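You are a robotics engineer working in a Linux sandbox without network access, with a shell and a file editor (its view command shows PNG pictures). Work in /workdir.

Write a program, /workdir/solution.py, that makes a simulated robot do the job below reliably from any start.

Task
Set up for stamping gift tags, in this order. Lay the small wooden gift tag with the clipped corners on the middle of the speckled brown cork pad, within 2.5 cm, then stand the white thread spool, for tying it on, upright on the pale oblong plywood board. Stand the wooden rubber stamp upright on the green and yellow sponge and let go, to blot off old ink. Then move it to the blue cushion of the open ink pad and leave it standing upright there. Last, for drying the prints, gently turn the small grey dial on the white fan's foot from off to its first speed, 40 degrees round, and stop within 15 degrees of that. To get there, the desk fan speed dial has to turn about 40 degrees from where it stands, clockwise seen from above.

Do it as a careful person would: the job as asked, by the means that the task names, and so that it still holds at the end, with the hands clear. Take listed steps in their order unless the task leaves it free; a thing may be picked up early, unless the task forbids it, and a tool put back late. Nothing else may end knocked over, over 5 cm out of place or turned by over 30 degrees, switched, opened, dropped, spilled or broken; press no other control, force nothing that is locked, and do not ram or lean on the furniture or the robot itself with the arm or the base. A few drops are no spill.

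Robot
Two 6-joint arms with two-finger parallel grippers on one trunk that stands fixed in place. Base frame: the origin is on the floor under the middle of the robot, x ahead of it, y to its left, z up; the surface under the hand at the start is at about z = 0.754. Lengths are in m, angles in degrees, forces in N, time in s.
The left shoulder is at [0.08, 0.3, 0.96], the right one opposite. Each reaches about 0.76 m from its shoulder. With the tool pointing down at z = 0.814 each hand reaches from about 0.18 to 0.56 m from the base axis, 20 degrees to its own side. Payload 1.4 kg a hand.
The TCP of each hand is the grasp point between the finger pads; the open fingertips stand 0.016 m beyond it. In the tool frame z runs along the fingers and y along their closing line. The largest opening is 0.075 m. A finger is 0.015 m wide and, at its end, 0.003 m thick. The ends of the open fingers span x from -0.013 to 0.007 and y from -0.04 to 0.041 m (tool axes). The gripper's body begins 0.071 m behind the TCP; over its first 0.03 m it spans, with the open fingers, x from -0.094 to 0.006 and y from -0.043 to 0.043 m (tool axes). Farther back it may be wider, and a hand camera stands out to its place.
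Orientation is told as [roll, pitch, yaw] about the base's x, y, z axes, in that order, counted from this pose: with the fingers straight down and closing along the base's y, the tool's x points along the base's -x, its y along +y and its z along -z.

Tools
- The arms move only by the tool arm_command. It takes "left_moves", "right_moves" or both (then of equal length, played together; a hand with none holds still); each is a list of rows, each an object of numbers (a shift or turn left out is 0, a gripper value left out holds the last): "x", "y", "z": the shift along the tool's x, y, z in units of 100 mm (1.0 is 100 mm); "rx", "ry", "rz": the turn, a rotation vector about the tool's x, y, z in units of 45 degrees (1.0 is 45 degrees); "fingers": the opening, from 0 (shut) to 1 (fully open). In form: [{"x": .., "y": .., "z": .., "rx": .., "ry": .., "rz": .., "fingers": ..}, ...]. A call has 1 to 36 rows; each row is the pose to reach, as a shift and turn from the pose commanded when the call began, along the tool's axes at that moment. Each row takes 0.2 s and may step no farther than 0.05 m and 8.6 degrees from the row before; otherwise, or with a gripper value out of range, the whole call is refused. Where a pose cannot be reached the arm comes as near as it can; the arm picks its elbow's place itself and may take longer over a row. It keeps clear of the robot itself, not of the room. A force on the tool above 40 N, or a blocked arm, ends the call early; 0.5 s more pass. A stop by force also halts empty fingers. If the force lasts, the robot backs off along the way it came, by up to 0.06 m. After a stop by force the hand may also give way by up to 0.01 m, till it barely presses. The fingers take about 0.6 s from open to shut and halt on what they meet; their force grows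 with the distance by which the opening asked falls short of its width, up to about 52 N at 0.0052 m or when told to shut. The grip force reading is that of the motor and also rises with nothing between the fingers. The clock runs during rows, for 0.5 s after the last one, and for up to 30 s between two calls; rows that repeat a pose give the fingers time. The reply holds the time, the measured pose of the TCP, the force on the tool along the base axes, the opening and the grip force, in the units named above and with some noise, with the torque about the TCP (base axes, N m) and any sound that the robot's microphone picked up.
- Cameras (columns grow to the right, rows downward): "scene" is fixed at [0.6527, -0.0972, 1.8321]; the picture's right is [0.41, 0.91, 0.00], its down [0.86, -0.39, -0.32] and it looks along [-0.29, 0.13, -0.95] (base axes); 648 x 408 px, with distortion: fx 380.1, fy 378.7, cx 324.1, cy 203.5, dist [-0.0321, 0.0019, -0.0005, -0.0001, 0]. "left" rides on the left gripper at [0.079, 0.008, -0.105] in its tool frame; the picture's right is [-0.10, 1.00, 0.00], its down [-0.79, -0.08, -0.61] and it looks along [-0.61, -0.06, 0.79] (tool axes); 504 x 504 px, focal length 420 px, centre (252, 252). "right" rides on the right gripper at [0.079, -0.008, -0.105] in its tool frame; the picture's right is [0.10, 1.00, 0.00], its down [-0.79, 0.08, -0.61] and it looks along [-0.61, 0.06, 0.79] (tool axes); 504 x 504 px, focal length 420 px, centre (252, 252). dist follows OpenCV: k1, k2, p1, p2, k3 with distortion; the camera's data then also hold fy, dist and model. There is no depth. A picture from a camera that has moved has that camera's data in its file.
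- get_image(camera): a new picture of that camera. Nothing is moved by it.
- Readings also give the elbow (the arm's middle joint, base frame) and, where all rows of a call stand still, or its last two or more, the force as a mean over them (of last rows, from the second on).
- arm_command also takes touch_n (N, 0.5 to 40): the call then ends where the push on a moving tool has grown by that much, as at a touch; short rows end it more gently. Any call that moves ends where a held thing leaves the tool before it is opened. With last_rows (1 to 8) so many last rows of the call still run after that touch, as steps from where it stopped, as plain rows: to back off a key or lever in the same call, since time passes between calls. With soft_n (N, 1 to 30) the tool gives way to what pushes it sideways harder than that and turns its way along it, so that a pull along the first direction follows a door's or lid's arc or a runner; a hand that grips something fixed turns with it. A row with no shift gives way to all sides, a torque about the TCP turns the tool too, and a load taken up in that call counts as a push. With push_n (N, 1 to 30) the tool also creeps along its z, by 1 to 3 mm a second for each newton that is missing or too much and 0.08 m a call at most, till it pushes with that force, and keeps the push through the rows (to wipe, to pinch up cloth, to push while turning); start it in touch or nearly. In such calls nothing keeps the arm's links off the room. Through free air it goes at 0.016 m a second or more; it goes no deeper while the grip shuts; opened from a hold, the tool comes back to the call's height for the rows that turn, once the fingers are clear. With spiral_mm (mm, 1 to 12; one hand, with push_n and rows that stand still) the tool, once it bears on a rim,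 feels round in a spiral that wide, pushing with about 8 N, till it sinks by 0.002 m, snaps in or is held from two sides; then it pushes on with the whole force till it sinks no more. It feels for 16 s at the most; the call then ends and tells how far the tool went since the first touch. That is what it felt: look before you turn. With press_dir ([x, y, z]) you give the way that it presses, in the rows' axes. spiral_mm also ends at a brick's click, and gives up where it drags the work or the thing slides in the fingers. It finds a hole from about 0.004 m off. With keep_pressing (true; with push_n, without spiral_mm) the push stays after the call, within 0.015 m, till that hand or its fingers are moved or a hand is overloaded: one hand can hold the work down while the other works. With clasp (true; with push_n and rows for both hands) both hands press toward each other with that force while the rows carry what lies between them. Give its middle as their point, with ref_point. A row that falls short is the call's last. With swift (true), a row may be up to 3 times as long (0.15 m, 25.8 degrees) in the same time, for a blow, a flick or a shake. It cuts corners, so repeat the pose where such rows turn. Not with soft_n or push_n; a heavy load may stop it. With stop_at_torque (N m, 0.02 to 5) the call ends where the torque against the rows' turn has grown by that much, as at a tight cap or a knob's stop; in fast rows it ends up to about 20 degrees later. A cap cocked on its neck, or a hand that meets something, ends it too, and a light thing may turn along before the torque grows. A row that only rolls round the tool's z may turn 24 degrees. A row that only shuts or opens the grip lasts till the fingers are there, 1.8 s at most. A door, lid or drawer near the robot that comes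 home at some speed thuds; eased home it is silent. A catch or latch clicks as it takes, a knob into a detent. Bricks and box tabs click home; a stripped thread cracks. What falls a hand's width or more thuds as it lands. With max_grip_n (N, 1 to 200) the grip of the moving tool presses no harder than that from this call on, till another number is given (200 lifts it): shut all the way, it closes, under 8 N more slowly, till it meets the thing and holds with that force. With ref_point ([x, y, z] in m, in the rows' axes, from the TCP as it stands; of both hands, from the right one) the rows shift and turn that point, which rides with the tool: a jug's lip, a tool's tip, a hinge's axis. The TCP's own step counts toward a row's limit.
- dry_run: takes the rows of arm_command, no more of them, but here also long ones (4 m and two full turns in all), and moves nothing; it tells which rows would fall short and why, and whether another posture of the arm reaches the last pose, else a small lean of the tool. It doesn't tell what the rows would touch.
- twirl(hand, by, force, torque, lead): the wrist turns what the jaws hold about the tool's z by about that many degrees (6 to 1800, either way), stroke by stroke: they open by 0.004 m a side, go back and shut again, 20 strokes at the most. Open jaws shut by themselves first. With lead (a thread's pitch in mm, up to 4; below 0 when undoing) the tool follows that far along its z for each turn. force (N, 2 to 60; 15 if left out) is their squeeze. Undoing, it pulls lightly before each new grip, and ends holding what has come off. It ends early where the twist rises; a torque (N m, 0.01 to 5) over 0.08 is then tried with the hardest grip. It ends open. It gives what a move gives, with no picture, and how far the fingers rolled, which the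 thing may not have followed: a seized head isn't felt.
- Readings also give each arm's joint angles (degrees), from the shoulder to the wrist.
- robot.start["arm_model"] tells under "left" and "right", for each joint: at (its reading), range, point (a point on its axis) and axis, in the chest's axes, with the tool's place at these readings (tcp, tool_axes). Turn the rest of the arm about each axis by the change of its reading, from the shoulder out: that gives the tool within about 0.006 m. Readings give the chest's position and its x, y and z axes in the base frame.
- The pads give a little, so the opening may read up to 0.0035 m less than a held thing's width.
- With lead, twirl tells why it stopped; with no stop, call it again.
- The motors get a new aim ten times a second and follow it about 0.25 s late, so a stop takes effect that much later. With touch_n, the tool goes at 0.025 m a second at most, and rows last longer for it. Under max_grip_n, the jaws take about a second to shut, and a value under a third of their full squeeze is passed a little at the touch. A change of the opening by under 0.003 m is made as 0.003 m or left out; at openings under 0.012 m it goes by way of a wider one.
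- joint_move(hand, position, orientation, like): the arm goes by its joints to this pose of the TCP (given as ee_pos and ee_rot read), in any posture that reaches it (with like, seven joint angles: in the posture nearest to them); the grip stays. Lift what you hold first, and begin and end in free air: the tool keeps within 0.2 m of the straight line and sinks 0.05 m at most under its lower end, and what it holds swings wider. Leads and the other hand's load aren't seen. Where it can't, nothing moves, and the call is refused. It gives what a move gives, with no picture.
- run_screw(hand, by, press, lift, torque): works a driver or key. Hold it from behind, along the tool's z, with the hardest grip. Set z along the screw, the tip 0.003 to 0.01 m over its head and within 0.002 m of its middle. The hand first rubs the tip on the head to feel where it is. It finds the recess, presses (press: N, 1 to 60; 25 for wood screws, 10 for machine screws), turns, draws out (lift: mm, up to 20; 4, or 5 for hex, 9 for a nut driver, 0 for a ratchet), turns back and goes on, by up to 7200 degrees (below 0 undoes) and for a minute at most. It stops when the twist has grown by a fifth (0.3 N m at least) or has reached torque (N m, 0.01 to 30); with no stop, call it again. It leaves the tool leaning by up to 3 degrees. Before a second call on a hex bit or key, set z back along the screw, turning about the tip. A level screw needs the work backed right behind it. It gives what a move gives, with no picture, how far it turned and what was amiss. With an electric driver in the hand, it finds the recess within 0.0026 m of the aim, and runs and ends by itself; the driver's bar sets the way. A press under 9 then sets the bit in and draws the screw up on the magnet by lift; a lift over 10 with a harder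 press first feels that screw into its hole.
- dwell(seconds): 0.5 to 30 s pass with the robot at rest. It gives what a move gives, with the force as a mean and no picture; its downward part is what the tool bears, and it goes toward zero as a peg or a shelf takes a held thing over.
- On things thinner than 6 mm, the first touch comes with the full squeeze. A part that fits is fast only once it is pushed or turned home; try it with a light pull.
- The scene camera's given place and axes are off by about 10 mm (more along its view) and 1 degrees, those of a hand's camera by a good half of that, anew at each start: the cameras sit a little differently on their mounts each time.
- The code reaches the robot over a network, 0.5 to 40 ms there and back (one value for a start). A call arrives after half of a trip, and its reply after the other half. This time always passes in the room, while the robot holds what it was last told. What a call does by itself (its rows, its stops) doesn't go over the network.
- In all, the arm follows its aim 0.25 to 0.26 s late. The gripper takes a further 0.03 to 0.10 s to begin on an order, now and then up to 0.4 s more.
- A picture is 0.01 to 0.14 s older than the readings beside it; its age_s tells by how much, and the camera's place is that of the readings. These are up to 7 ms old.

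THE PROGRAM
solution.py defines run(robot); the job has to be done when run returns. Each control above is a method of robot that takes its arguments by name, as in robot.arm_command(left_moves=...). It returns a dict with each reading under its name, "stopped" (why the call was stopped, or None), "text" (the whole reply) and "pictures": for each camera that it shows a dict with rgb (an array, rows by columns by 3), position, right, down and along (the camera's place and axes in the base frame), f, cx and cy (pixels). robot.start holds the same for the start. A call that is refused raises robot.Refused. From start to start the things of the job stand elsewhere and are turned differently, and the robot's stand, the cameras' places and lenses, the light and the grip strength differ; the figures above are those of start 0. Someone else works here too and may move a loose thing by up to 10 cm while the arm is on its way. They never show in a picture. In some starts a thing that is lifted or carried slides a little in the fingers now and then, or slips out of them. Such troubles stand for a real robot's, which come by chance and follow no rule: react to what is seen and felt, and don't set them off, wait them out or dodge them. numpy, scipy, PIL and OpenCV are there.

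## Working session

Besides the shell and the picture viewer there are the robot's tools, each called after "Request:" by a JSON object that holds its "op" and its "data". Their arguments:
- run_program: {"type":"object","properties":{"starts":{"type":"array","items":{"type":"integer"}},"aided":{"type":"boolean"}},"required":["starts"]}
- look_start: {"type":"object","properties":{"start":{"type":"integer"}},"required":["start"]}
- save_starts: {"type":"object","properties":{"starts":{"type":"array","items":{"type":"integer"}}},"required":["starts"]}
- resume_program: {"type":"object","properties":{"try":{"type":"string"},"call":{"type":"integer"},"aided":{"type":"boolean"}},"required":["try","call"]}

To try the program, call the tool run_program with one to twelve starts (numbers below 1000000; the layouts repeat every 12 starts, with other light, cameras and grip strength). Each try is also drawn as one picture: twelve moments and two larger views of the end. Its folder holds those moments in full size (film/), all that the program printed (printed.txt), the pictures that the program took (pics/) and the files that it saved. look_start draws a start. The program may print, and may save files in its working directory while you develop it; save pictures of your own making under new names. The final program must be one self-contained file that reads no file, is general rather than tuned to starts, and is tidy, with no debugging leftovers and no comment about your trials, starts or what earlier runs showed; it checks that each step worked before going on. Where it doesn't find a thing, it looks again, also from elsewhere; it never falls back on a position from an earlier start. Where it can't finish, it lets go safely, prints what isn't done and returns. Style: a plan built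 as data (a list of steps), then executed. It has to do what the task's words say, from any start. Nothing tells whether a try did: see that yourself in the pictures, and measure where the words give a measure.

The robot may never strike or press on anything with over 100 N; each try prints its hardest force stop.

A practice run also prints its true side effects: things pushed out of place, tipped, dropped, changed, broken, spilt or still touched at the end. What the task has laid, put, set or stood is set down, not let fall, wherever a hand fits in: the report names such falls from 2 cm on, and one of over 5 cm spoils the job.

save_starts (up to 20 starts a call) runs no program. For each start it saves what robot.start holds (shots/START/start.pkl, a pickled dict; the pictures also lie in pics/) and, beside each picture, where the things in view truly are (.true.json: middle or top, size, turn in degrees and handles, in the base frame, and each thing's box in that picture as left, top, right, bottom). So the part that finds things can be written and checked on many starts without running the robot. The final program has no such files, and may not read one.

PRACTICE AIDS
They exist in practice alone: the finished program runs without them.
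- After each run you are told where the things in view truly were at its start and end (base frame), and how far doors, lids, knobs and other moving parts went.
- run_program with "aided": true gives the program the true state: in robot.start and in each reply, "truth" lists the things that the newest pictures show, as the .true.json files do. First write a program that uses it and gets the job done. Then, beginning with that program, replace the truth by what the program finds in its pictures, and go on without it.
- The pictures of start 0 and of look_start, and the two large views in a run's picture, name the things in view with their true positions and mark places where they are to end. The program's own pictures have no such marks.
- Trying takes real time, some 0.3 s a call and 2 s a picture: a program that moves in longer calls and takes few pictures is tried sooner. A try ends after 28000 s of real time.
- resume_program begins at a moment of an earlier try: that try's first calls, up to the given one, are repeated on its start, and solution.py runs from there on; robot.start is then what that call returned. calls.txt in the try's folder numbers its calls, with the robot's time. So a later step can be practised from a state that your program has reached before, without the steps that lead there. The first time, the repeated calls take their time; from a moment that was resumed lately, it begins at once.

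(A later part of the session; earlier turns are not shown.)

```bash
cd /workdir && cat src/c_*.py src/d_*.py
```

```text
# ---------------------------------------------------------------- pictures

def colour_masks(rgb, divide):
    """The picture, balanced on the table's orange, and a mask for each material.

    `divide` is the ratio of green and blue to red above which wood counts as pale."""
    image = cv2.GaussianBlur(rgb.astype(np.float32), (0, 0), 0.8)
    glare = image[..., 0] > 245
    orange = (image[..., 1] < 0.5 * image[..., 0]) & (image[..., 0] > 110)
    if orange.mean() > 0.02:
        gain = np.array([220, 86, 58]) / np.median(image[orange], axis=0)
        image *= np.sqrt(gain * gain[0]).astype(np.float32)
    r, g, b = np.moveaxis(image + 1, 2, 0)
    green = (g > 1.15 * r) & (g > 1.1 * b)
    blue = (b > 1.25 * r) & (b > 1.12 * g) & (b > 80)
    dark = (np.maximum(r, np.maximum(g, b)) < 85) & ~green & ~blue
    table = ((g - 0.5 * b < 0.34 * r) | glare) & (g < 0.62 * r) & ~dark
    warm = ~table & ~dark & (g < 1.08 * r)
    wood = warm & (b < 0.86 * g)
    pale = wood & (g + b > divide * r) & (r > 125)
    cream = np.median(b[pale] / g[pale]) if pale.mean() > 0.02 else 0.79
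    neutral = warm & (b > min(cream + 0.07, 0.86) * g) & (b < 1.2 * r)
    surround = cv2.morphologyEx(g, cv2.MORPH_CLOSE, np.ones((1, 121), np.uint8))
    grey = (dark | (r < 1.6 * g) & ~green & ~blue) & (g < 0.76 * surround)
    return image, {"table": table, "dark": dark, "wood": wood, "pale": pale, "tan": wood & ~pale, "green": green,
                   "blue": blue, "white": neutral & (r > 100), "grey": grey, "light": ~grey & ~dark}


@dataclass(eq=False)
class View:
    """One picture, with the readings that it was taken at."""
    camera: str
    lens: dict
    posture: np.ndarray = None
    reading: np.ndarray = None
    gap: float = 0.0
    divide: float = 1.42
    seen: set = field(default_factory=set)

    def __post_init__(self):
        self.image, self.masks = colour_masks(self.lens["rgb"], self.divide)
        self.hidden = np.zeros(self.image.shape[:2], np.uint8)
        self.focal = np.array([self.lens["f"], self.lens.get("fy", self.lens["f"])])
        self.middle = np.array([self.lens["cx"], self.lens["cy"]]) - 0.5
        self.radial = np.asarray(self.lens.get("dist", (0, 0)))[:2]

    def shed(self):
        """Frees the memory of the pixels; what is left tells where the camera looked."""
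        self.lens = self.image = self.masks = None

    def stretch(self, flat):
        r2 = np.minimum((flat ** 2).sum(axis=-1, keepdims=True), 2.0)
        return 1 + self.radial[0] * r2 + self.radial[1] * r2 ** 2

    def project(self, points):
        """Pixels of points that are given in the camera's frame."""
        flat = points[..., :2] / np.maximum(points[..., 2:], 0.01)
        return flat * self.stretch(flat) * self.focal + self.middle

    def on_level(self, eye, pixels, height):
        """Where the pixels' rays from the camera pose `eye` come down to a height."""
        seen = flat = (np.asarray(pixels) - self.middle) / self.focal
        for _ in range(3):
            flat = seen / self.stretch(flat)
        rays = np.concatenate([flat, np.ones_like(flat[..., :1])], axis=-1) @ eye[:3, :3].T
        return eye[:3, 3] + rays * (height - eye[2, 3]) / np.minimum(rays[..., 2:], -1e-3)

    def paint(self, canvas, parts, scale=1.0, corner=(0, 0)):
        """Fills the outlines of convex parts that are given in the camera's frame."""
        for part in parts:
            pixels = (self.project(part) - corner + 0.5) * scale - 0.5
            cv2.fillConvexPoly(canvas, cv2.convexHull(np.int32(np.round(16 * pixels))), 1, shift=4)
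        return canvas

    def shown(self, points):
        """Share of the points, given in the camera's frame, that lie in the picture and aren't masked."""
        columns, rows = np.int32(np.clip(self.project(points), -1, np.array(self.hidden.shape[::-1]))).T + 1
        clear = np.pad(self.hidden, 1, constant_values=1)[rows, columns].T == 0
        return np.mean(clear & (points[..., 2] > 0.04), axis=-1)


def sample(image, pixels):
    return cv2.remap(image, pixels.astype(np.float32), None, cv2.INTER_LINEAR)


def match(view, evidence, thing, placed, reach):
    """Slides the thing's outline (`placed`: its pose in the camera's frame) up to `reach` pixels each way.

    Gives the best score (1 at most) and the pixel that the thing's middle then lies on."""
    parts = [apply(placed, part) for part in thing.parts]
    pixels = view.project(np.vstack(parts))
    extent = np.ptp(pixels, axis=0) + 1
    scale = min(1.0, 40 / np.sqrt(extent.prod()))
    corner, span = pixels.min(axis=0) - 5 / scale, np.int32(extent * scale) + 11
    inside = view.paint(np.zeros(span[::-1], np.uint8), parts, scale, corner)
    ring = cv2.dilate(inside, np.ones((9, 9), np.uint8)) - cv2.dilate(inside, np.ones((3, 3), np.uint8))
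    weights = np.float32(inside / inside.sum() - ring / ring.sum()) / 2
    steps = int(reach * scale) + 1
    patch = cv2.warpAffine(evidence, np.c_[np.eye(2) * scale, (0.5 - corner) * scale - 0.5 + steps],
                           tuple(span + 2 * steps))
    told = cv2.matchTemplate(np.abs(patch), np.abs(weights), cv2.TM_CCORR)
    scores = cv2.matchTemplate(patch, weights, cv2.TM_CCORR) / np.maximum(told, 0.3 + 0.6 * told)
    _, score, _, where = cv2.minMaxLoc(scores)
    return score, view.project(apply(placed, thing.middle)) + (np.array(where) - steps) / scale


def outline(view, thing, placed):
    """Points along the thing's outline: where they lie on the thing, their pixels and outward normals."""
    hulls = [(part, view.project(apply(placed, part))) for part in thing.parts]
    orders = [cv2.convexHull(np.float32(pixels), returnPoints=False)[:, 0] for _, pixels in hulls]
    found = []
    for (part, pixels), order in zip(hulls, orders):
        loop = np.r_[order, order[0]]
        sides = np.diff(pixels[loop], axis=0)
        run = np.r_[0, np.cumsum(norm(sides, axis=1))]
        stops = np.arange(1, run[-1], max(2.5, run[-1] / 110))
        side = np.searchsorted(run, stops) - 1
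        points = np.column_stack([np.interp(stops, run, part[loop, k]) for k in range(3)])
        at = view.project(apply(placed, points))
        normals = sides[side][:, ::-1] * [1, -1] / norm(sides[side], axis=1, keepdims=True)
        others = [np.float32(p[o]) for (_, p), o in zip(hulls, orders) if p is not pixels]
        free = [all(cv2.pointPolygonTest(other, tuple(spot), False) < 0 for other in others)
                for spot in at + 2.5 * normals]
        found.append(np.c_[points, at, normals][np.array(free, bool)])
    found = np.vstack(found)
    return found[:, :3], found[:, 3:5], found[:, 5:]


def edges(view, evidence, thing, placed, reach):
    """Seeks the thing's real edge within `reach` pixels of its expected outline.

    Gives points on the thing, the edge's pixels, its normals, and how many points could have been told."""
    points, pixels, normals = outline(view, thing, placed)
    steps = np.arange(-reach - 4, reach + 4.1, 0.5)
    lines = pixels[:, None] + steps[:, None] * normals[:, None]
    strips = np.lib.stride_tricks.sliding_window_view(sample(evidence, lines), 17, axis=1)
    inner, outer = strips[..., :7].mean(axis=2), strips[..., 10:].mean(axis=2)
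    jump = inner - outer + 0.3 * (strips[..., 6] - strips[..., 10])
    best = np.argmax(jump - 0.4 * np.abs(steps[8:-8]) / reach, axis=1)
    rows = np.arange(len(best))
    colours = np.lib.stride_tricks.sliding_window_view(sample(view.image, lines), 17, axis=1)[rows, best, :, 3:-3]
    contrast = colours[..., 0] - colours[..., -1]
    share = np.einsum("ncs,nc->ns", colours - colours[..., -1:], contrast) / (1 + (contrast ** 2).sum(axis=1))[:, None]
    shift = steps[best + 3] + 0.5 * (np.clip(share, 0, 1).sum(axis=1) - 0.5)
    good = (inner[rows, best] > 0.45) & (outer[rows, best] < -0.3)
    here = strips[:, strips.shape[1] // 2]
    telling = good | ((np.abs(here[:, :4]).mean(axis=1) > 0.7) & (np.abs(here[:, -4:]).mean(axis=1) > 0.7))
    return points[good], (pixels + shift[:, None] * normals)[good], normals[good], telling.sum(), len(points)


# ---------------------------------------------------------------- what is believed

HANDS = ("left", "right")
TABLE = 0.76
FINGERTIP = np.array([0.004, 0.0012, 0.016])    # the corner that the camera sees, from the pad's face
RACK = 0.83                                     # how far down a hand's picture the fingers' rack begins
FINGER = [np.array([[x, y, z] for z, xs, thick in layers for x in xs for y in (0, thick)]) for layers in (
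    ((.016, (-.008, .004), .003), (-.01, (-.028, .007), .009)),
    ((-.01, (-.028, .007), .009), (-.045, (-.056, .007), .02)),
    ((-.045, (-.056, .007), .02), (-.066, (-.098, .007), .029)))]


def finger_parts(gap):
    return [(part + [0, gap / 2, 0]) * [1, side, 1] for side in (-1, 1) for part in FINGER]


class Belief:
    """Mean and covariance of named groups of unknowns (an iterated Kalman filter)."""

    def __init__(self):
        self.slots, self.mean, self.cov = {}, np.zeros(0), np.zeros((0, 0))

    def reset(self, name, mean, sigma):
        if name not in self.slots:
            self.slots[name] = np.arange(len(mean)) + len(self.mean)
            self.mean, self.cov = np.r_[self.mean, mean], np.pad(self.cov, (0, len(mean)))
        slot = self.slots[name]
        self.cov[slot], self.cov[:, slot] = 0, 0
        self.mean[slot], self.cov[slot, slot] = mean, np.square(sigma)

    def loosen(self, name, sigma):
        self.cov[self.slots[name], self.slots[name]] += np.square(sigma)

    def __getitem__(self, name):
        return self.mean[self.slots[name]]

    def doubt(self, name):
        return np.sqrt(self.cov[self.slots[name], self.slots[name]].sum())

    def copy(self):
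        twin = Belief()
        twin.slots, twin.mean, twin.cov = dict(self.slots), self.mean.copy(), self.cov.copy()
        return twin

    def updated(self, names, misfit, sigma, guess=None):
        """The belief after a measurement, and how much of a surprise that was (chi squared)."""
        slot = np.concatenate([self.slots[name] for name in names])
        prior, spread = self.mean[slot], self.cov[np.ix_(slot, slot)]
        stiffness, after = inv(spread), self.copy()
        if guess is not None:
            after.mean[slot] = guess.mean[slot]
        for _ in range(4):
            error = misfit(after) / sigma
            jacobian = np.empty((len(error), len(slot)))
            for column, index in enumerate(slot):
                after.mean[index] += 1e-6
                jacobian[:, column] = (misfit(after) / sigma - error) / 1e-6
                after.mean[index] -= 1e-6
            usual = max(3 * np.median(np.abs(error)), 1e-3)
            weighted = jacobian.T / (1 + (error / usual) ** 2 * (len(error) > 8))
            posterior = inv(stiffness + weighted @ jacobian)
            after.mean[slot] += posterior @ (stiffness @ (prior - after.mean[slot]) - weighted @ error)
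        change, gain = after.mean[slot] - prior, self.cov[:, slot] @ stiffness
        after.mean = self.mean + gain @ change
        after.cov = self.cov + gain @ (posterior - spread) @ gain.T
        after.cov = (after.cov + after.cov.T) / 2
        return after, change @ stiffness @ change


def resting(state):
    """Pose from x, y, height over the table, yaw, two leans and the spin about the thing's own axis."""
    lean = Rotation.from_euler("ZYX", state[3:6]).as_matrix()
    cos, sin = np.cos(state[6]), np.sin(state[6])
    return frame(state[:3], lean @ [[cos, -sin, 0], [sin, cos, 0], [0, 0, 1]])


def lens_pose(picture):
    axes = np.column_stack([picture["right"], picture["down"], picture["along"]])
    return frame(picture["position"], Rotation.from_matrix(axes).as_matrix())


def read_pose(reply, hand):
    return frame(reply[hand + "_ee_pos"]) @ turn("xyz", *reply[hand + "_ee_rot"]) @ turn("y", 180)


class World:
    """Where things are, and how the arms and cameras differ from their readings; every look refines both."""

    def __init__(self, start):
        self.chains = {hand: Chain(start, hand) for hand in HANDS}
        self.mounts = {hand: inv(read_pose(start, hand)) @ lens_pose(start["pictures"][hand]) for hand in HANDS}
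        self.mounts["scene"] = lens_pose(start["pictures"]["scene"])
        self.known, self.phantoms, self.postures, self.tips = set(), [], {}, {hand: [] for hand in HANDS}
        self.bars = {thing: 1.22 if thing in LOOSE else 1.0 for thing in THINGS}     # how good a find must be
        self.divides = {camera: [View.divide] for camera in self.mounts}
        self.belief = Belief()
        for thing in THINGS:
            self.belief.reset(thing, np.zeros(7), np.ones(7))
        self.belief.reset("blur", [0.0], [1.0])
        self.belief.reset("play", np.zeros(6), np.ones(6))
        self.belief.reset("table", [TABLE], [0.003])
        self.belief.reset("scene", np.zeros(6), np.r_[0.012, 0.012, 0.025, [1.2 * DEG] * 3])
        for hand in HANDS:
            self.belief.reset(hand, np.zeros(6), np.r_[0.005, 0.005, 0.012, [0.7 * DEG] * 3])
            self.belief.reset(hand + " joints", np.zeros(6), np.array([0.4, 0.7, 0.9, 2.5, 2, 2]) * DEG)
            self.align(View(hand, start["pictures"][hand], None, read_pose(start, hand), start[hand + "_finger_gap"]))

    @property
    def table(self):
        return self.belief["table"][0]

    def tool(self, hand, posture, reading, belief=None):
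        """The tool's true pose at a reading."""
        read, true = self.chains[hand].forward(np.array([posture, posture + (belief or self.belief)[hand + " joints"]]))
        return true @ inv(read) @ reading

    def eye(self, view, belief=None):
        belief = belief or self.belief
        mount = self.mounts[view.camera] @ twist(belief[view.camera])
        if view.camera == "scene":
            return mount
        return self.tool(view.camera, view.posture, view.reading, belief) @ twist(belief["play"]) @ mount

    def pose(self, thing, belief=None):
        belief = belief or self.belief
        return raised(resting(belief[thing]), belief["table"][0])

    def place(self, thing):
        return apply(self.pose(thing), thing.middle)

    def expect(self, thing, pose):
        """Notes that a thing has been set down at about this pose."""
        axes = Rotation.from_matrix(pose[:3, :3])
        yaw, lean, spin = axes.as_euler("ZXZ") if lies(pose) else (heading(pose[:, 0]) * DEG, 0, 0)
        swivel = 10 * DEG if thing.stances[int(lies(pose))].period else 1e-3
        self.belief.reset(thing, [*pose[:3, 3] - self.table * UP, yaw, 0, lean, spin],
                          [0.01, 0.01, 0.001, swivel, 0.02, 0.02, 1e-3])
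        self.known.add(thing)

    def placed(self, view, thing, belief=None):
        """The thing's pose in the camera's frame."""
        return inv(self.eye(view, belief)) @ self.pose(thing, belief)

    def silhouette(self, view, thing):
        """The pixels that a known thing covers."""
        return view.paint(np.zeros_like(view.hidden), [apply(self.placed(view, thing), part) for part in thing.parts])

    def under(self, spot, things, margin):
        """Those of the things that are known to lie at a spot."""
        return [thing for thing in things if thing in self.known
                and np.all(np.abs(apply(inv(self.pose(thing)), spot)[:2]) < np.array(thing.size[:2]) / 2 + margin)]

    def support(self, thing, spot, margin=0.003):
        """The known thing that `thing` would rest on at a spot, or None for the table."""
        return next(iter(self.under(spot, SUPPORTS if thing in CARRIED else (), margin)), None)

    def level(self, support):
        """Height of a support's top over the table."""
        return 0.0 if support is None else self.belief[support][2] + support.size[2]

    def evidence(self, view, thing):
        """+1 where a pixel has the thing's colour, -1 where it shows a backdrop, 0 where it tells nothing."""
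        backdrop = np.any([view.masks[colour] for colour in ("table", *thing.backdrops)], axis=0)
        if thing in (SPONGE, INK) and STAMP in self.known and self.placed(view, STAMP)[2, 3] > 0.08:
            backdrop &= cv2.dilate(self.silhouette(view, STAMP), np.ones((5, 5))) == 0
        return np.where(view.hidden, 0, np.where(view.masks[thing.colour], 1, -1 * backdrop)).astype(np.float32)

    def cores(self, view, evidence, thing, near, within):
        """Pixels in the thick of patches of the thing's colour that are about as broad as it would look there."""
        eye, height = self.eye(view), self.table + thing.stances[0].height + thing.middle[2]
        depth = cv2.distanceTransform(np.uint8(cv2.blur(evidence, (3, 3)) > 0.1), cv2.DIST_L2, 3)
        rows, columns = np.nonzero(depth)
        far = norm(view.on_level(eye, np.c_[columns, rows], height)[:, :2] - near[:2], axis=1) > within
        depth[rows[far], columns[far]] = 0
        for _ in range(60):
            _, radius, _, pixel = cv2.minMaxLoc(depth)
            if radius < 1.9:
                return
            expected = view.project(apply(inv(eye), thing.points - thing.middle + view.on_level(eye, pixel, height)))
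            breadth, length = sorted(cv2.minAreaRect(np.float32(expected))[1])
            cv2.circle(depth, pixel, int(max(1.3 * radius, 0.3 * length)), 0, -1)
            if 0.15 * breadth < radius < 0.9 * breadth and length < 600:
                yield np.array(pixel), length

    def oddness(self, thing, stance, state):
        """What speaks against a find: it has fallen, is far out, has moved, is another thing, or proved false."""
        far = min(norm((state[:3] - chain.base)[:2]) for chain in self.chains.values())
        others = self.under(apply(resting(state), thing.middle), SUPPORTS + (TAG,) * (thing is STAMP), 0.005)
        change = state - self.belief[thing]
        turned = stance.period and abs(wrapped(change[3] / DEG, stance.period)) > 20
        moved = thing not in self.known or turned or norm(change[:2]) > 0.02
        return (0.08 * bool(stance.lean) + 2 * max(0, far - 0.64) + 0.2 * moved
                + any(other is not thing and other.colour not in thing.backdrops for other in others)
                + 0.25 * sum(other is thing and norm(spot[:2] - state[:2]) < 0.04 for other, spot in self.phantoms))

    def candidates(self, view, thing, near, within):
        """States in which the picture may show the thing, best first, as (score, stance, state)."""
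        eye, evidence = self.eye(view), self.evidence(view, thing)

        def attempt(stance, yaw, level, pixel, reach):
            state = np.array([0, 0, level + stance.height, yaw * DEG, 0, stance.lean * DEG, stance.spin * DEG])
            offset = apply(resting(state), thing.middle) + self.table * UP
            state[:2] = (view.on_level(eye, pixel, offset[2]) - offset)[:2]
            score, pixel = match(view, evidence, thing, inv(eye) @ raised(resting(state), self.table), reach)
            state[:2] = (view.on_level(eye, pixel, offset[2]) - offset)[:2]
            return score, yaw, pixel, state

        found = []
        for core, length in self.cores(view, evidence, thing, near, within):
            under = [view.on_level(eye, core, self.table + rise) for rise in (0.01, 0.04, 0.08)]
            for support in {None, *(self.support(thing, spot, 0.02) for spot in under)}:
                for stance in thing.stances:
                    yaw, pixel = 0, core
                    for turns, reach in ((range(0, 360, 20), 0.5), (range(-20, 21, 10), 0.2), ((-5, 0, 5), 0.1)):
                        score, yaw, pixel, state = max(
                            (attempt(stance, yaw + by, self.level(support), pixel, reach * length)
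                             for by in turns if abs(by) < max(stance.period, 1)), key=lambda tried: tried[0])
                    if score > 0.55 and self.support(thing, apply(resting(state), thing.middle)) is support and not any(
                            norm(state[:3] - other[:3]) < 0.005 and stance == how for _, how, other in found):
                        found.append((score - self.oddness(thing, stance, state), stance, state))
        return sorted(found, key=lambda tried: -tried[0])

    def measure(self, view, thing, before, pixel=None):
        """Fits the thing's outline, from a belief and, if given, the pixel of its middle. Gives (quality, belief)."""
        evidence = self.evidence(view, thing)
        unknowns = [view.camera, "table", "blur", thing] + [view.camera + " joints", "play"] * (view.camera in HANDS)
        per_mm = 0.001 * view.focal[0] / norm(self.placed(view, thing, before)[:3, 3])
        before.reset("blur", [-0.25 - 0.1 * per_mm], [0.3 + 0.1 * per_mm])
        before.loosen(thing, [0.0005, 0.0005, 0.0002, 0.3 * DEG * bool(thing.stances[0].period), 0, 0, 0])
        after = before

        def seen(belief, points):
            return view.project(apply(self.placed(view, thing, belief), points))

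        if pixel is not None:
            after, _ = before.updated(unknowns, lambda belief: seen(belief, thing.middle) - pixel, 1 + per_mm)
        for reach in (round(2 + 3 * per_mm), round(2 + per_mm), 2):
            placed = self.placed(view, thing, after)
            points, pixels, normals, telling, total = edges(view, evidence, thing, placed, reach)
            if len(points) < max(8, 0.35 * total):
                return 0.0, before

            def misfit(belief):
                return ((seen(belief, points) - pixels) * normals).sum(axis=1) + belief["blur"]

            sigma = (0.4 + 0.15 * per_mm) * np.sqrt(max(1, len(points) / 14))
            after, surprise = before.updated(unknowns, misfit, sigma, after)
        inliers = (np.abs(misfit(after)) < 0.7 + 0.5 * per_mm).sum()
        return inliers / max(telling, 0.55 * total) - max(0, surprise - 12) / 50, after

    def confirm(self, view, thing, shown):
        """Says whether the picture shows a known thing where it was, and learns from it if so."""
        if thing not in self.known or view.shown(apply(self.placed(view, thing), thing.points)) < shown:
            return False
        reach = 0.06 + 1.5 * self.belief.doubt(view.camera + " joints") if view.camera in HANDS else 0.02
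        score, pixel = match(view, self.evidence(view, thing), thing, self.placed(view, thing), reach * view.focal[0])
        quality, after = self.measure(view, thing, self.belief.copy(), pixel) if score > 0.5 else (0.0, None)
        if quality > 0.7:
            self.belief = after
            view.seen.add(thing)
        return quality > 0.7

    def seek(self, view, thing, near, within, slack=0.0):
        """Says whether the picture shows the thing within some distance of a spot, and puts it there if so.

        With slack (radians) it may lean on something."""
        best, chosen = self.bars[thing], None
        for score, stance, state in self.candidates(view, thing, near, within)[:6]:
            give = thing.give if state[2] - stance.height < 0.002 else 0.002
            lean = min(give / thing.size[0], 0.025) + slack
            before = self.belief.copy()
            before.reset(thing, state, [0.05, 0.05, give + 0.3 * slack * thing.size[0], 1.0 if stance.period else 1e-3,
                                        lean, lean, 1e-3])
            quality, after = self.measure(view, thing, before)
            log("seek", thing.name, stance.lean, round(score, 2), round(quality, 2), slack) if quality > 0.4 and score + quality > 0.9 else None
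            if quality > 0.5 and score + quality > best:
                best, chosen = score + quality, after
        if chosen is not None:
            self.belief = chosen
            self.known.add(thing)
            view.seen.add(thing)
        return chosen is not None

    def tell_ends(self, view):
        """Takes a lying spool to lie the other way round if its hole, which only its top has, says so."""
        pose, placed = self.pose(SPOOL), self.placed(view, SPOOL)
        facing = -placed[:3, 2] @ placed[:3, 3] / norm(placed[:3, 3])
        rings = apply(placed, lathe(*((radius, SPOOL.size[2] * (facing > 0)) for radius in (0.002, 0.004, 0.009))))
        if lies(pose) and abs(facing) > 0.35 and view.shown(rings) == 1:
            shades = sample(view.image[..., 1], view.project(rings).reshape(3, -1, 2))
            log("ends", facing, shades[:2].min() / np.median(shades[2]))
            if (shades[:2].min() < 0.81 * np.median(shades[2])) != (facing > 0):
                self.expect(SPOOL, pose @ frame(SPOOL.size[2] * UP) @ turn("x", 180))
                self.confirm(view, SPOOL, 0)

    def learn_tones(self, view):
        """Learns from the pale woods in a picture where, for its camera, the darker cork begins."""
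        for thing in view.seen & {TAG, BOARD}:
            pixels = view.image[(self.silhouette(view, thing) > view.hidden) & view.masks["wood"]]
            if len(pixels):
                r, g, b = np.median(pixels, axis=0)
                self.divides[view.camera].append((g + b) / r - 0.18)

    def forget(self, thing):
        """Notes that a thing is not where it was taken to be."""
        self.known.discard(thing)
        self.phantoms = [*self.phantoms[-3:], (thing, self.place(thing))]

    def vacant(self, view, thing):
        """Whether the picture shows that a known thing is no longer where it was."""
        whole = cv2.contourArea(cv2.convexHull(np.float32(view.project(apply(self.placed(view, thing), thing.points)))))
        return self.evidence(view, thing)[self.silhouette(view, thing) > 0].sum() < -0.2 * whole

    def in_camera(self, hand, points, belief=None):
        """Points of the tool's frame in the frame of its camera."""
        return apply(inv(self.mounts[hand] @ twist((belief or self.belief)[hand])), points)

    def align(self, view):
        """Learns how a camera sits on its hand from the open fingertips, once two pictures agree on one."""
        for side in (-1, 1):
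            corner = (FINGERTIP + [0, view.gap / 2, 0]) * [1, side, 1]
            tip, earlier = fingertip(view, view.project(self.in_camera(view.camera, corner))), self.tips[view.camera]
            if tip is None:
                continue
            if any(norm(tip - pixel) < 2 and norm(view.reading - reading) > 0.1 for pixel, reading in earlier):
                after, surprise = self.belief.updated(
                    [view.camera], lambda belief: view.project(self.in_camera(view.camera, corner, belief)) - tip, 1.0)
                self.belief = after if surprise < 30 else self.belief
            earlier.append((tip, view.reading))

    def admit(self, view, load=()):
        """Takes in a hand's new picture: allows for the arm's play, and masks the fingers and their load."""
        self.belief.reset("play", np.zeros(6), np.r_[[0.0007] * 3, [0.2 * DEG] * 3])
        moved = np.abs(view.posture - self.postures.get(view.camera, view.posture))
        self.postures[view.camera] = view.posture
        self.belief.loosen(view.camera + " joints", np.array([0.01, 0.06, 0.06, 0.1, 0.2, 0.1]) * DEG
                           + moved * [0, 0.008, 0.008, 0.012, 0.004, 0.002])
        if view.gap > 0.074:
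            self.align(view)
        view.paint(view.hidden, [self.in_camera(view.camera, part) for part in finger_parts(view.gap)])
        view.hidden[int(RACK * len(view.hidden)):] = 1
        view.hidden = cv2.dilate(view.hidden, np.ones((7, 7), np.uint8))
        covered = view.paint(np.zeros_like(view.hidden), [self.in_camera(view.camera, part) for part in load])
        view.hidden |= cv2.dilate(covered, np.ones((31, 31), np.uint8))


def fingertip(view, expected):
    """Pixel of a fingertip that stands clear against the table near where it is expected, or None."""
    column, row = np.int32(expected) - 45
    window = np.s_[row:row + 110, column:column + 90]
    count, labels = cv2.connectedComponents(np.uint8(view.image[window][..., 0] < 125))
    label = np.bincount(labels[-1], minlength=2)[1:].argmax() + 1
    finger = labels == label
    top = np.argmax(finger.sum(axis=1) >= 3)
    widths = finger.sum(axis=1)
    if count < 2 or not 5 < top < 85 or not 4 <= widths[top + 3] <= 16 or not 13 <= widths[top + 20] <= 36:
        return None
    middle = np.nonzero(finger[top + 1:top + 4])[1].mean()
    red = view.image[window][top - 4:top + 4, max(0, round(middle) - 1):round(middle) + 2, 0].mean(axis=1)
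    edge = top - 4.5 + np.clip((red - red[-1]) / (red[0] - red[-1] + 1e-6), 0, 1).sum()
    return np.array([column + middle, row + edge])
```

```bash
cd /workdir && cat src/e_*.py src/f_*.py
```

```text
# ---------------------------------------------------------------- room to move

OPENING = 0.075
CAGE_HEIGHT = 0.265
TIP_BALLS = [(.002, .014, .002), (-.006, .014, .002)]      # x, z, radius
FINGER_BALLS = [(.002, 0, .004), (-.016, 0, .004), (0, -.02, .007), (-.03, -.02, .007), (-.003, -.045, .01),
                (-.048, -.047, .01), (-.007, -.07, .013), (-.046, -.07, .013), (-.086, -.073, .012)]
BODY_BALLS = [*((x, y, -.086, .016) for x in (-.081, -.044, -.009) for y in (-.028, 0, .028)),
              (-.044, 0, -.13, .036), (-.044, 0, -.185, .04), (-.095, 0, -.185, .038), (-.044, 0, -.25, .05),
              (.02, 0, -.125, .016), (.055, 0, -.125, .013), (.092, 0, -.122, .015)]


def hand_balls(gap=OPENING, tips=True):
    """Balls (x, y, z, radius) that fill the hand, in the tool's frame."""
    return np.array(BODY_BALLS + [(x, side * (gap / 2 + radius), z, radius) for side in (-1, 1)
                                  for x, z, radius in FINGER_BALLS + TIP_BALLS * tips])


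def load_balls(thing, grip):
    """The corners and edges of a held thing, in the tool's frame."""
    steps = (-0.5, 0, 0.5)
    points = np.array([(x, y, z) for x in steps for y in steps for z in (0, 1)]) * thing.size
    return np.c_[apply(inv(grip), points), np.zeros(len(points))]


def box_distance(points, half):
    beyond = np.abs(points) - half
    return norm(np.maximum(beyond, 0), axis=-1) + np.minimum(beyond.max(axis=-1), 0)


class Space:
    """Distances to what a hand could hit: known things, and clutter wherever no picture showed bare table."""
    CELL, CORNER, CELLS, CLUTTER = 0.01, np.array([0.05, -0.75, 0.005]), (95, 150, 22), 11

    def __init__(self, world):
        self.world, self.sights, self.field = world, [], None

    def note(self, view):
        """Keeps a picture's word on where nothing stands: bare table, and the known things that it shows."""
        bare = np.uint8(view.masks["table"])
        for thing in view.seen - {FOOT, DIAL}:
            if view.camera == "scene":
                box = slab(thing.size[0] + 0.02, thing.size[1] + 0.02, 0, thing.size[2])
                view.paint(bare, [apply(self.world.placed(view, thing), box)])
            elif thing.size[2] < 0.04:
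                bare |= cv2.dilate(self.world.silhouette(view, thing) & view.masks[thing.colour], np.ones((9, 9)))
        bare = cv2.morphologyEx(bare, cv2.MORPH_CLOSE, np.ones((3, 3))) & (view.hidden == 0)
        self.sights = [*self.sights[-60:], (view, np.float16(cv2.distanceTransform(np.pad(bare, 1), cv2.DIST_L2, 3)))]
        self.field = None

    def carve(self):
        cells = np.indices((*self.CELLS[:2], self.CLUTTER)).reshape(3, -1).T
        for view, bare in self.sights:
            points = apply(inv(self.world.eye(view)), cells * self.CELL + self.CORNER + self.world.table * UP)
            columns, rows = np.int32(np.clip(view.project(points) + 1.5, 0, np.array(bare.shape[::-1]) - 1)).T
            cells = cells[bare[rows, columns] * points[:, 2] < 0.008 * view.focal[0]]
        if FOOT in self.world.known:
            beside_fan = norm((cells * self.CELL + self.CORNER - self.world.place(FOOT))[:, :2], axis=1) > 0.145
            cells = cells[beside_fan]
        free = np.ones(self.CELLS, bool)
        free[tuple(cells.T)] = False
        self.field = ndimage.distance_transform_edt(free) * self.CELL

    def from_clutter(self, points):
        if self.field is None:
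            self.carve()
        cells = (points - self.CORNER - self.world.table * UP) / self.CELL
        return ndimage.map_coordinates(self.field, np.moveaxis(cells, -1, 0), order=1, mode="nearest")

    def from_solids(self, points, ignore=()):
        """Distance from the table, the robot's stand, the things of the job and the fan's cage and foot."""
        world = self.world
        stand = world.chains["left"].base
        distances = [points[..., 2] - world.table,
                     box_distance(points - [stand[0] - 0.1, 0, 0], [0.175, stand[1] + 0.15, world.table + 0.14])]
        for thing in world.known - {FOOT, DIAL, *ignore}:
            half = np.array(thing.size) / 2
            distances.append(box_distance(apply(inv(world.pose(thing)), points) - half[2] * UP, half))
        if FOOT in world.known:
            foot = world.place(FOOT)
            around = np.stack([norm((points - foot)[..., :2], axis=-1), points[..., 2] - world.table], axis=-1)
            distances.append(box_distance(around, [FOOT.size[0] / 2, 0.02]))
            if DIAL in world.known:
                dial = world.place(DIAL)
                cage = frame([*dial[:2], world.table + CAGE_HEIGHT]) @ turn("z", heading(foot - dial))
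                local = apply(inv(cage), points)
                around = np.stack([local[..., 0] - 0.065, norm(local[..., 1:], axis=-1)], axis=-1)
                distances.append(box_distance(around, [0.03, 0.084]) - 0.05)
            else:
                distances.append(box_distance(around - [0, CAGE_HEIGHT], [0.15, 0.15]))
        return np.min(distances, axis=0)

    def risk(self, poses, balls, ignore=(), margin=0.02):
        """For each tool pose: 0 if the balls keep the margin, about 1 where they graze, far more where they hit."""
        points = apply(poses, balls[:, :3])
        solid = (self.from_solids(points, ignore) - balls[:, 3]).min(axis=-1)
        clutter = np.maximum(0, 1 - (self.from_clutter(points) - balls[:, 3]) / margin) ** 2
        return (np.maximum(0, 1 - solid / margin) ** 2 + np.maximum(0, -solid) * 2000
                + clutter.max(axis=-1) + 0.1 * clutter.sum(axis=-1))


# ---------------------------------------------------------------- moving an arm

HOVER = 0.035       # how high a hand waits over its work
ROW_TURN = 5.5      # degrees that the tool turns in one row at most
ELBOW = 2           # the elbow's place among the joints


class Setback(Exception):
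    """Something didn't go as planned; the step looks again and starts over."""


class Arm:
    """One arm, steered by where its tool truly is."""

    def __init__(self, robot, world, space, hand):
        self.robot, self.world, self.space, self.hand = robot, world, space, hand
        self.chain = world.chains[hand]
        self.held = self.grip = None
        self.shunned = []
        self.read(robot.start)

    def read(self, reply):
        self.posture = np.radians(reply[self.hand + "_joint angles"])[self.chain.joints]
        self.reading = read_pose(reply, self.hand)
        self.gap = reply[self.hand + "_finger_gap"]
        self.force = np.array(reply[self.hand + "_wrist_force"])
        self.stopped = reply.get("stopped")

    @property
    def offsets(self):
        return self.world.belief[self.hand + " joints"]

    @property
    def pose(self):
        return self.world.tool(self.hand, self.posture, self.reading)

    @property
    def balls(self):
        hand = hand_balls(self.gap)
        return hand if self.held is None else np.vstack([hand, load_balls(self.held, self.grip)])

    def solve(self, poses):
        """Postures for true poses, and how many degrees their readings stay from the joints' ends."""
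        postures, room = self.chain.inverse(poses)
        read = postures - self.offsets
        return postures, np.minimum(room, np.minimum(read - self.chain.low, self.chain.high - read).min(axis=1) / DEG)

    def effort(self, poses, ignore=(), hover=HOVER, margin=0.02, spare=0.02):
        """How awkward it is to work at each of the poses, coming from above, with a share of the reach to spare.

        Infinite where it can't be done."""
        def rate(work):
            above = raised(work, hover)
            above[:, :2, 3] += spare * (work[:, :2, 3] - self.chain.base[:2])
            postures, room = self.solve(above)
            room = np.min([room, self.solve(work)[1], postures[:, ELBOW] / DEG / 3], axis=0)
            balls = hand_balls(tips=False)
            cost = (self.space.risk(work, balls, ignore, margin) + 0.5 * self.space.risk(above, balls, ignore, margin)
                    + np.maximum(0, 1 - room / 15) ** 2 + 0.5 * (1 + work[:, 2, 2]))
            for pose in self.shunned:
                cost += 0.5 * (norm((work - pose)[:, :3, 3], axis=1) < 0.08) * (angle_between(work, pose) < 18)
            return np.where((room > 2) & (cost < 8), cost, np.inf)

        flat = poses.reshape(-1, 4, 4)
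        askew = np.abs(flat[:, 2, 1])
        near = norm(flat[:, :2, 3] - self.chain.base[:2], axis=1) < 0.78
        fit = np.nonzero(near & (askew < 0.09 + askew.min()) & (flat[:, 2, 2] < -0.2))[0]
        for ball in hand_balls():
            fit = fit[flat[fit, 2] @ np.r_[ball[:3], 1] - ball[3] > self.world.table - 0.002]
        costs = np.full(len(flat), np.inf)
        if len(fit):
            keys = np.float32(flat[fit, :3].round(4)).reshape(-1, 12)
            _, first, copies = np.unique(keys, axis=0, return_index=True, return_inverse=True)
            blocks = np.array_split(fit[first], 1 + len(first) // 1500)
            costs[fit] = np.concatenate([rate(flat[block]) for block in blocks])[copies.ravel()]
        return costs.reshape(poses.shape[:-2])

    def fits(self, thing):
        """Whether the fingers stand as far apart as they do with the thing between them."""
        return -0.014 < self.gap - thing.hold[1] < 0.003

    def send(self, rows, **options):
        self.read(self.robot.arm_command(**{self.hand + "_moves": rows}, **options))
        if self.held and not self.fits(self.held):
            self.held, lost = None, self.held
            raise Setback(f"the {lost.name} left the fingers")

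    def follow(self, postures, pace=0.03, **options):
        """Runs through postures at `pace` metres a row, easing in and out. Ends early at a stop."""
        postures = np.vstack([self.posture + self.offsets, postures])
        legs = [np.linspace(a, b, 8, endpoint=False) for a, b in zip(postures, postures[1:])]
        dense = np.vstack([*legs, postures[-1]])
        poses = self.chain.forward(dense)
        steps = inv(poses[:-1]) @ poses[1:]
        turns = Rotation.from_matrix(steps[:, :3, :3]).magnitude() / DEG
        run = np.r_[0, np.cumsum(np.maximum(norm(steps[:, :3, 3], axis=1) / pace, turns / ROW_TURN) + 1e-9)]
        stride = np.r_[0.5, np.ones(int(run[-1])), 0.5, 0]
        stops = np.cumsum(stride) / stride.sum() * run[-1]
        timed = np.column_stack([np.interp(stops, run, joint) for joint in dense.T])
        readings = self.chain.forward(timed - self.offsets)
        for part in np.array_split(readings, 1 + len(readings) // 36):
            rows = [untwist(step) * ([10] * 3 + [4 / np.pi] * 3) for step in inv(self.reading) @ part]
            self.send([dict(zip(("x", "y", "z", "rx", "ry", "rz"), row.tolist())) for row in rows], **options)
            if self.stopped:
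                return

    def line(self, goal, pace=0.02, **options):
        """Moves the tool straight to a pose."""
        step = untwist(inv(self.pose) @ goal)
        shares = np.linspace(0, 1, 2 + int(norm(step[:3]) / 0.02))[1:]
        postures, _ = self.solve(np.array([self.pose @ twist(share * step) for share in shares]))
        self.follow(postures, pace, **options)

    def miss(self, goal):
        """How far the tool is from a pose, counting a degree as two millimetres."""
        step = untwist(inv(self.pose) @ goal)
        return max(norm(step[:3]), 0.002 * norm(step[3:]) / DEG)

    def settle(self, goal, within=0.0012):
        """Makes up for what the soft joints have left of the way to a pose."""
        for _ in range(3):
            if self.miss(goal) < within or self.stopped:
                break
            self.line(goal)

    def glide(self, goal, within=0.0012):
        """Moves the tool slowly and straight to a pose."""
        self.line(goal, 0.01)
        self.settle(goal, within)

    def touch_down(self, goal):
        """Lowers the tool till it bears lightly on what it should meet at about this pose.

        If the soft wrist skids sideways at the touch, it is lifted and set down again at the height just felt."""
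        self.settle(raised(goal, 0.012), 0.002)
        free, heights = self.force[2], [self.pose[2, 3] - goal[2, 3]]
        for _ in range(13):
            self.line(raised(goal, heights[-1] - 0.004) if heights[-1] > 0.005 else raised(self.pose, -0.004))
            heights.append(self.pose[2, 3] - goal[2, 3])
            log("touch", np.round(np.array(heights[-2:]) * 1000, 1), self.force, np.round((self.pose - goal)[:2, 3] * 1000, 1))
            steps = 4 if heights[-1] > 0.005 else 1 if self.held and heights[-1] < 0.0035 else 2
            slowed = heights[-2] - heights[-1] < 0.002
            stalled = len(heights) > steps and heights[-1 - steps] - heights[-1] < 0.0035
            if slowed and heights[-1] < 0.007 and norm((self.pose - goal)[:2, 3]) > 0.006:
                self.line(raised(self.pose, 0.022))
                self.settle(raised(goal, heights[-1] + 0.012), 0.002)
                self.settle(raised(goal, heights[-1] + 0.002), 0.002)
                return
            if self.stopped or slowed and (stalled or self.force[2] > free + 8):
                return
            if heights[-1] < -0.012:
                break
        raise Setback(f"the {self.hand} hand felt nothing where it was to set down")

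    def route(self, goal):
        """Postures on the lowest, shortest way to a pose that keeps clear of things."""
        start = self.pose
        ends, _ = self.solve(goal)
        first, last = self.posture + self.offsets, ends[0]
        middle = self.chain.forward((first + last) / 2)
        across = np.cross(UP, goal[:3, 3] - start[:3, 3])
        across /= max(norm(across), 0.1)
        routes = [(0.0, np.array([first, last]))]
        for rise in (-0.02, 0.01, 0.04, 0.07, 0.1, 0.14):
            level = max(start[2, 3], goal[2, 3]) + rise
            for side in (0, 0.05, -0.05, 0.1, -0.1, 0.16, -0.16):
                corners = start, frame(side * across) @ middle, goal
                vias = [raised(pose, max(0, level - pose[2, 3])) for pose in corners]
                routes.append((0.05 + 3 * (rise + 0.02) + abs(side), np.array(vias)))
        vias, room = self.solve(np.concatenate([poses for _, poses in routes[1:]]))
        best = []
        for index, (cost, _) in enumerate(routes):
            chosen = slice(max(0, 3 * index - 3), 3 * index)
            postures = np.vstack([first, vias[chosen][room[chosen] > 0], last])
            dense = np.vstack([np.linspace(a, b, 12 if index else 40) for a, b in zip(postures, postures[1:])])
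            poses = self.chain.forward(dense)
            lengths = norm(np.gradient(apply(poses, np.array([-0.02, 0, -0.05])), axis=0), axis=1)
            risks = self.space.risk(poses, self.balls, margin=0.025 if self.held else 0.04)
            best.append((cost + 40 * risks @ lengths, index, postures[1:]))
        return min(best)[2]

    def travel(self, goal, within=0.0012):
        """Brings the tool to a pose in free air."""
        if self.miss(goal) > within:
            self.follow(self.route(goal), 0.02 if self.held else 0.03)
            self.settle(goal, within)
            if self.stopped or self.miss(goal) > 0.015:
                self.shunned.append(goal)
                raise Setback(f"the {self.hand} hand was held up on its way ({self.stopped or 'it fell short'})")

    def fingers(self, gap, force=200):
        """Opens or shuts the fingers where they are."""
        self.send([{"fingers": gap / OPENING}] * 3, max_grip_n=force)

    def park(self):
        side = np.sign(self.chain.base[1])
        self.travel(aim([*(self.chain.base[:2] + [0.19, 0.25 * side]), TABLE + 0.19], 50 * side), 0.012)
```

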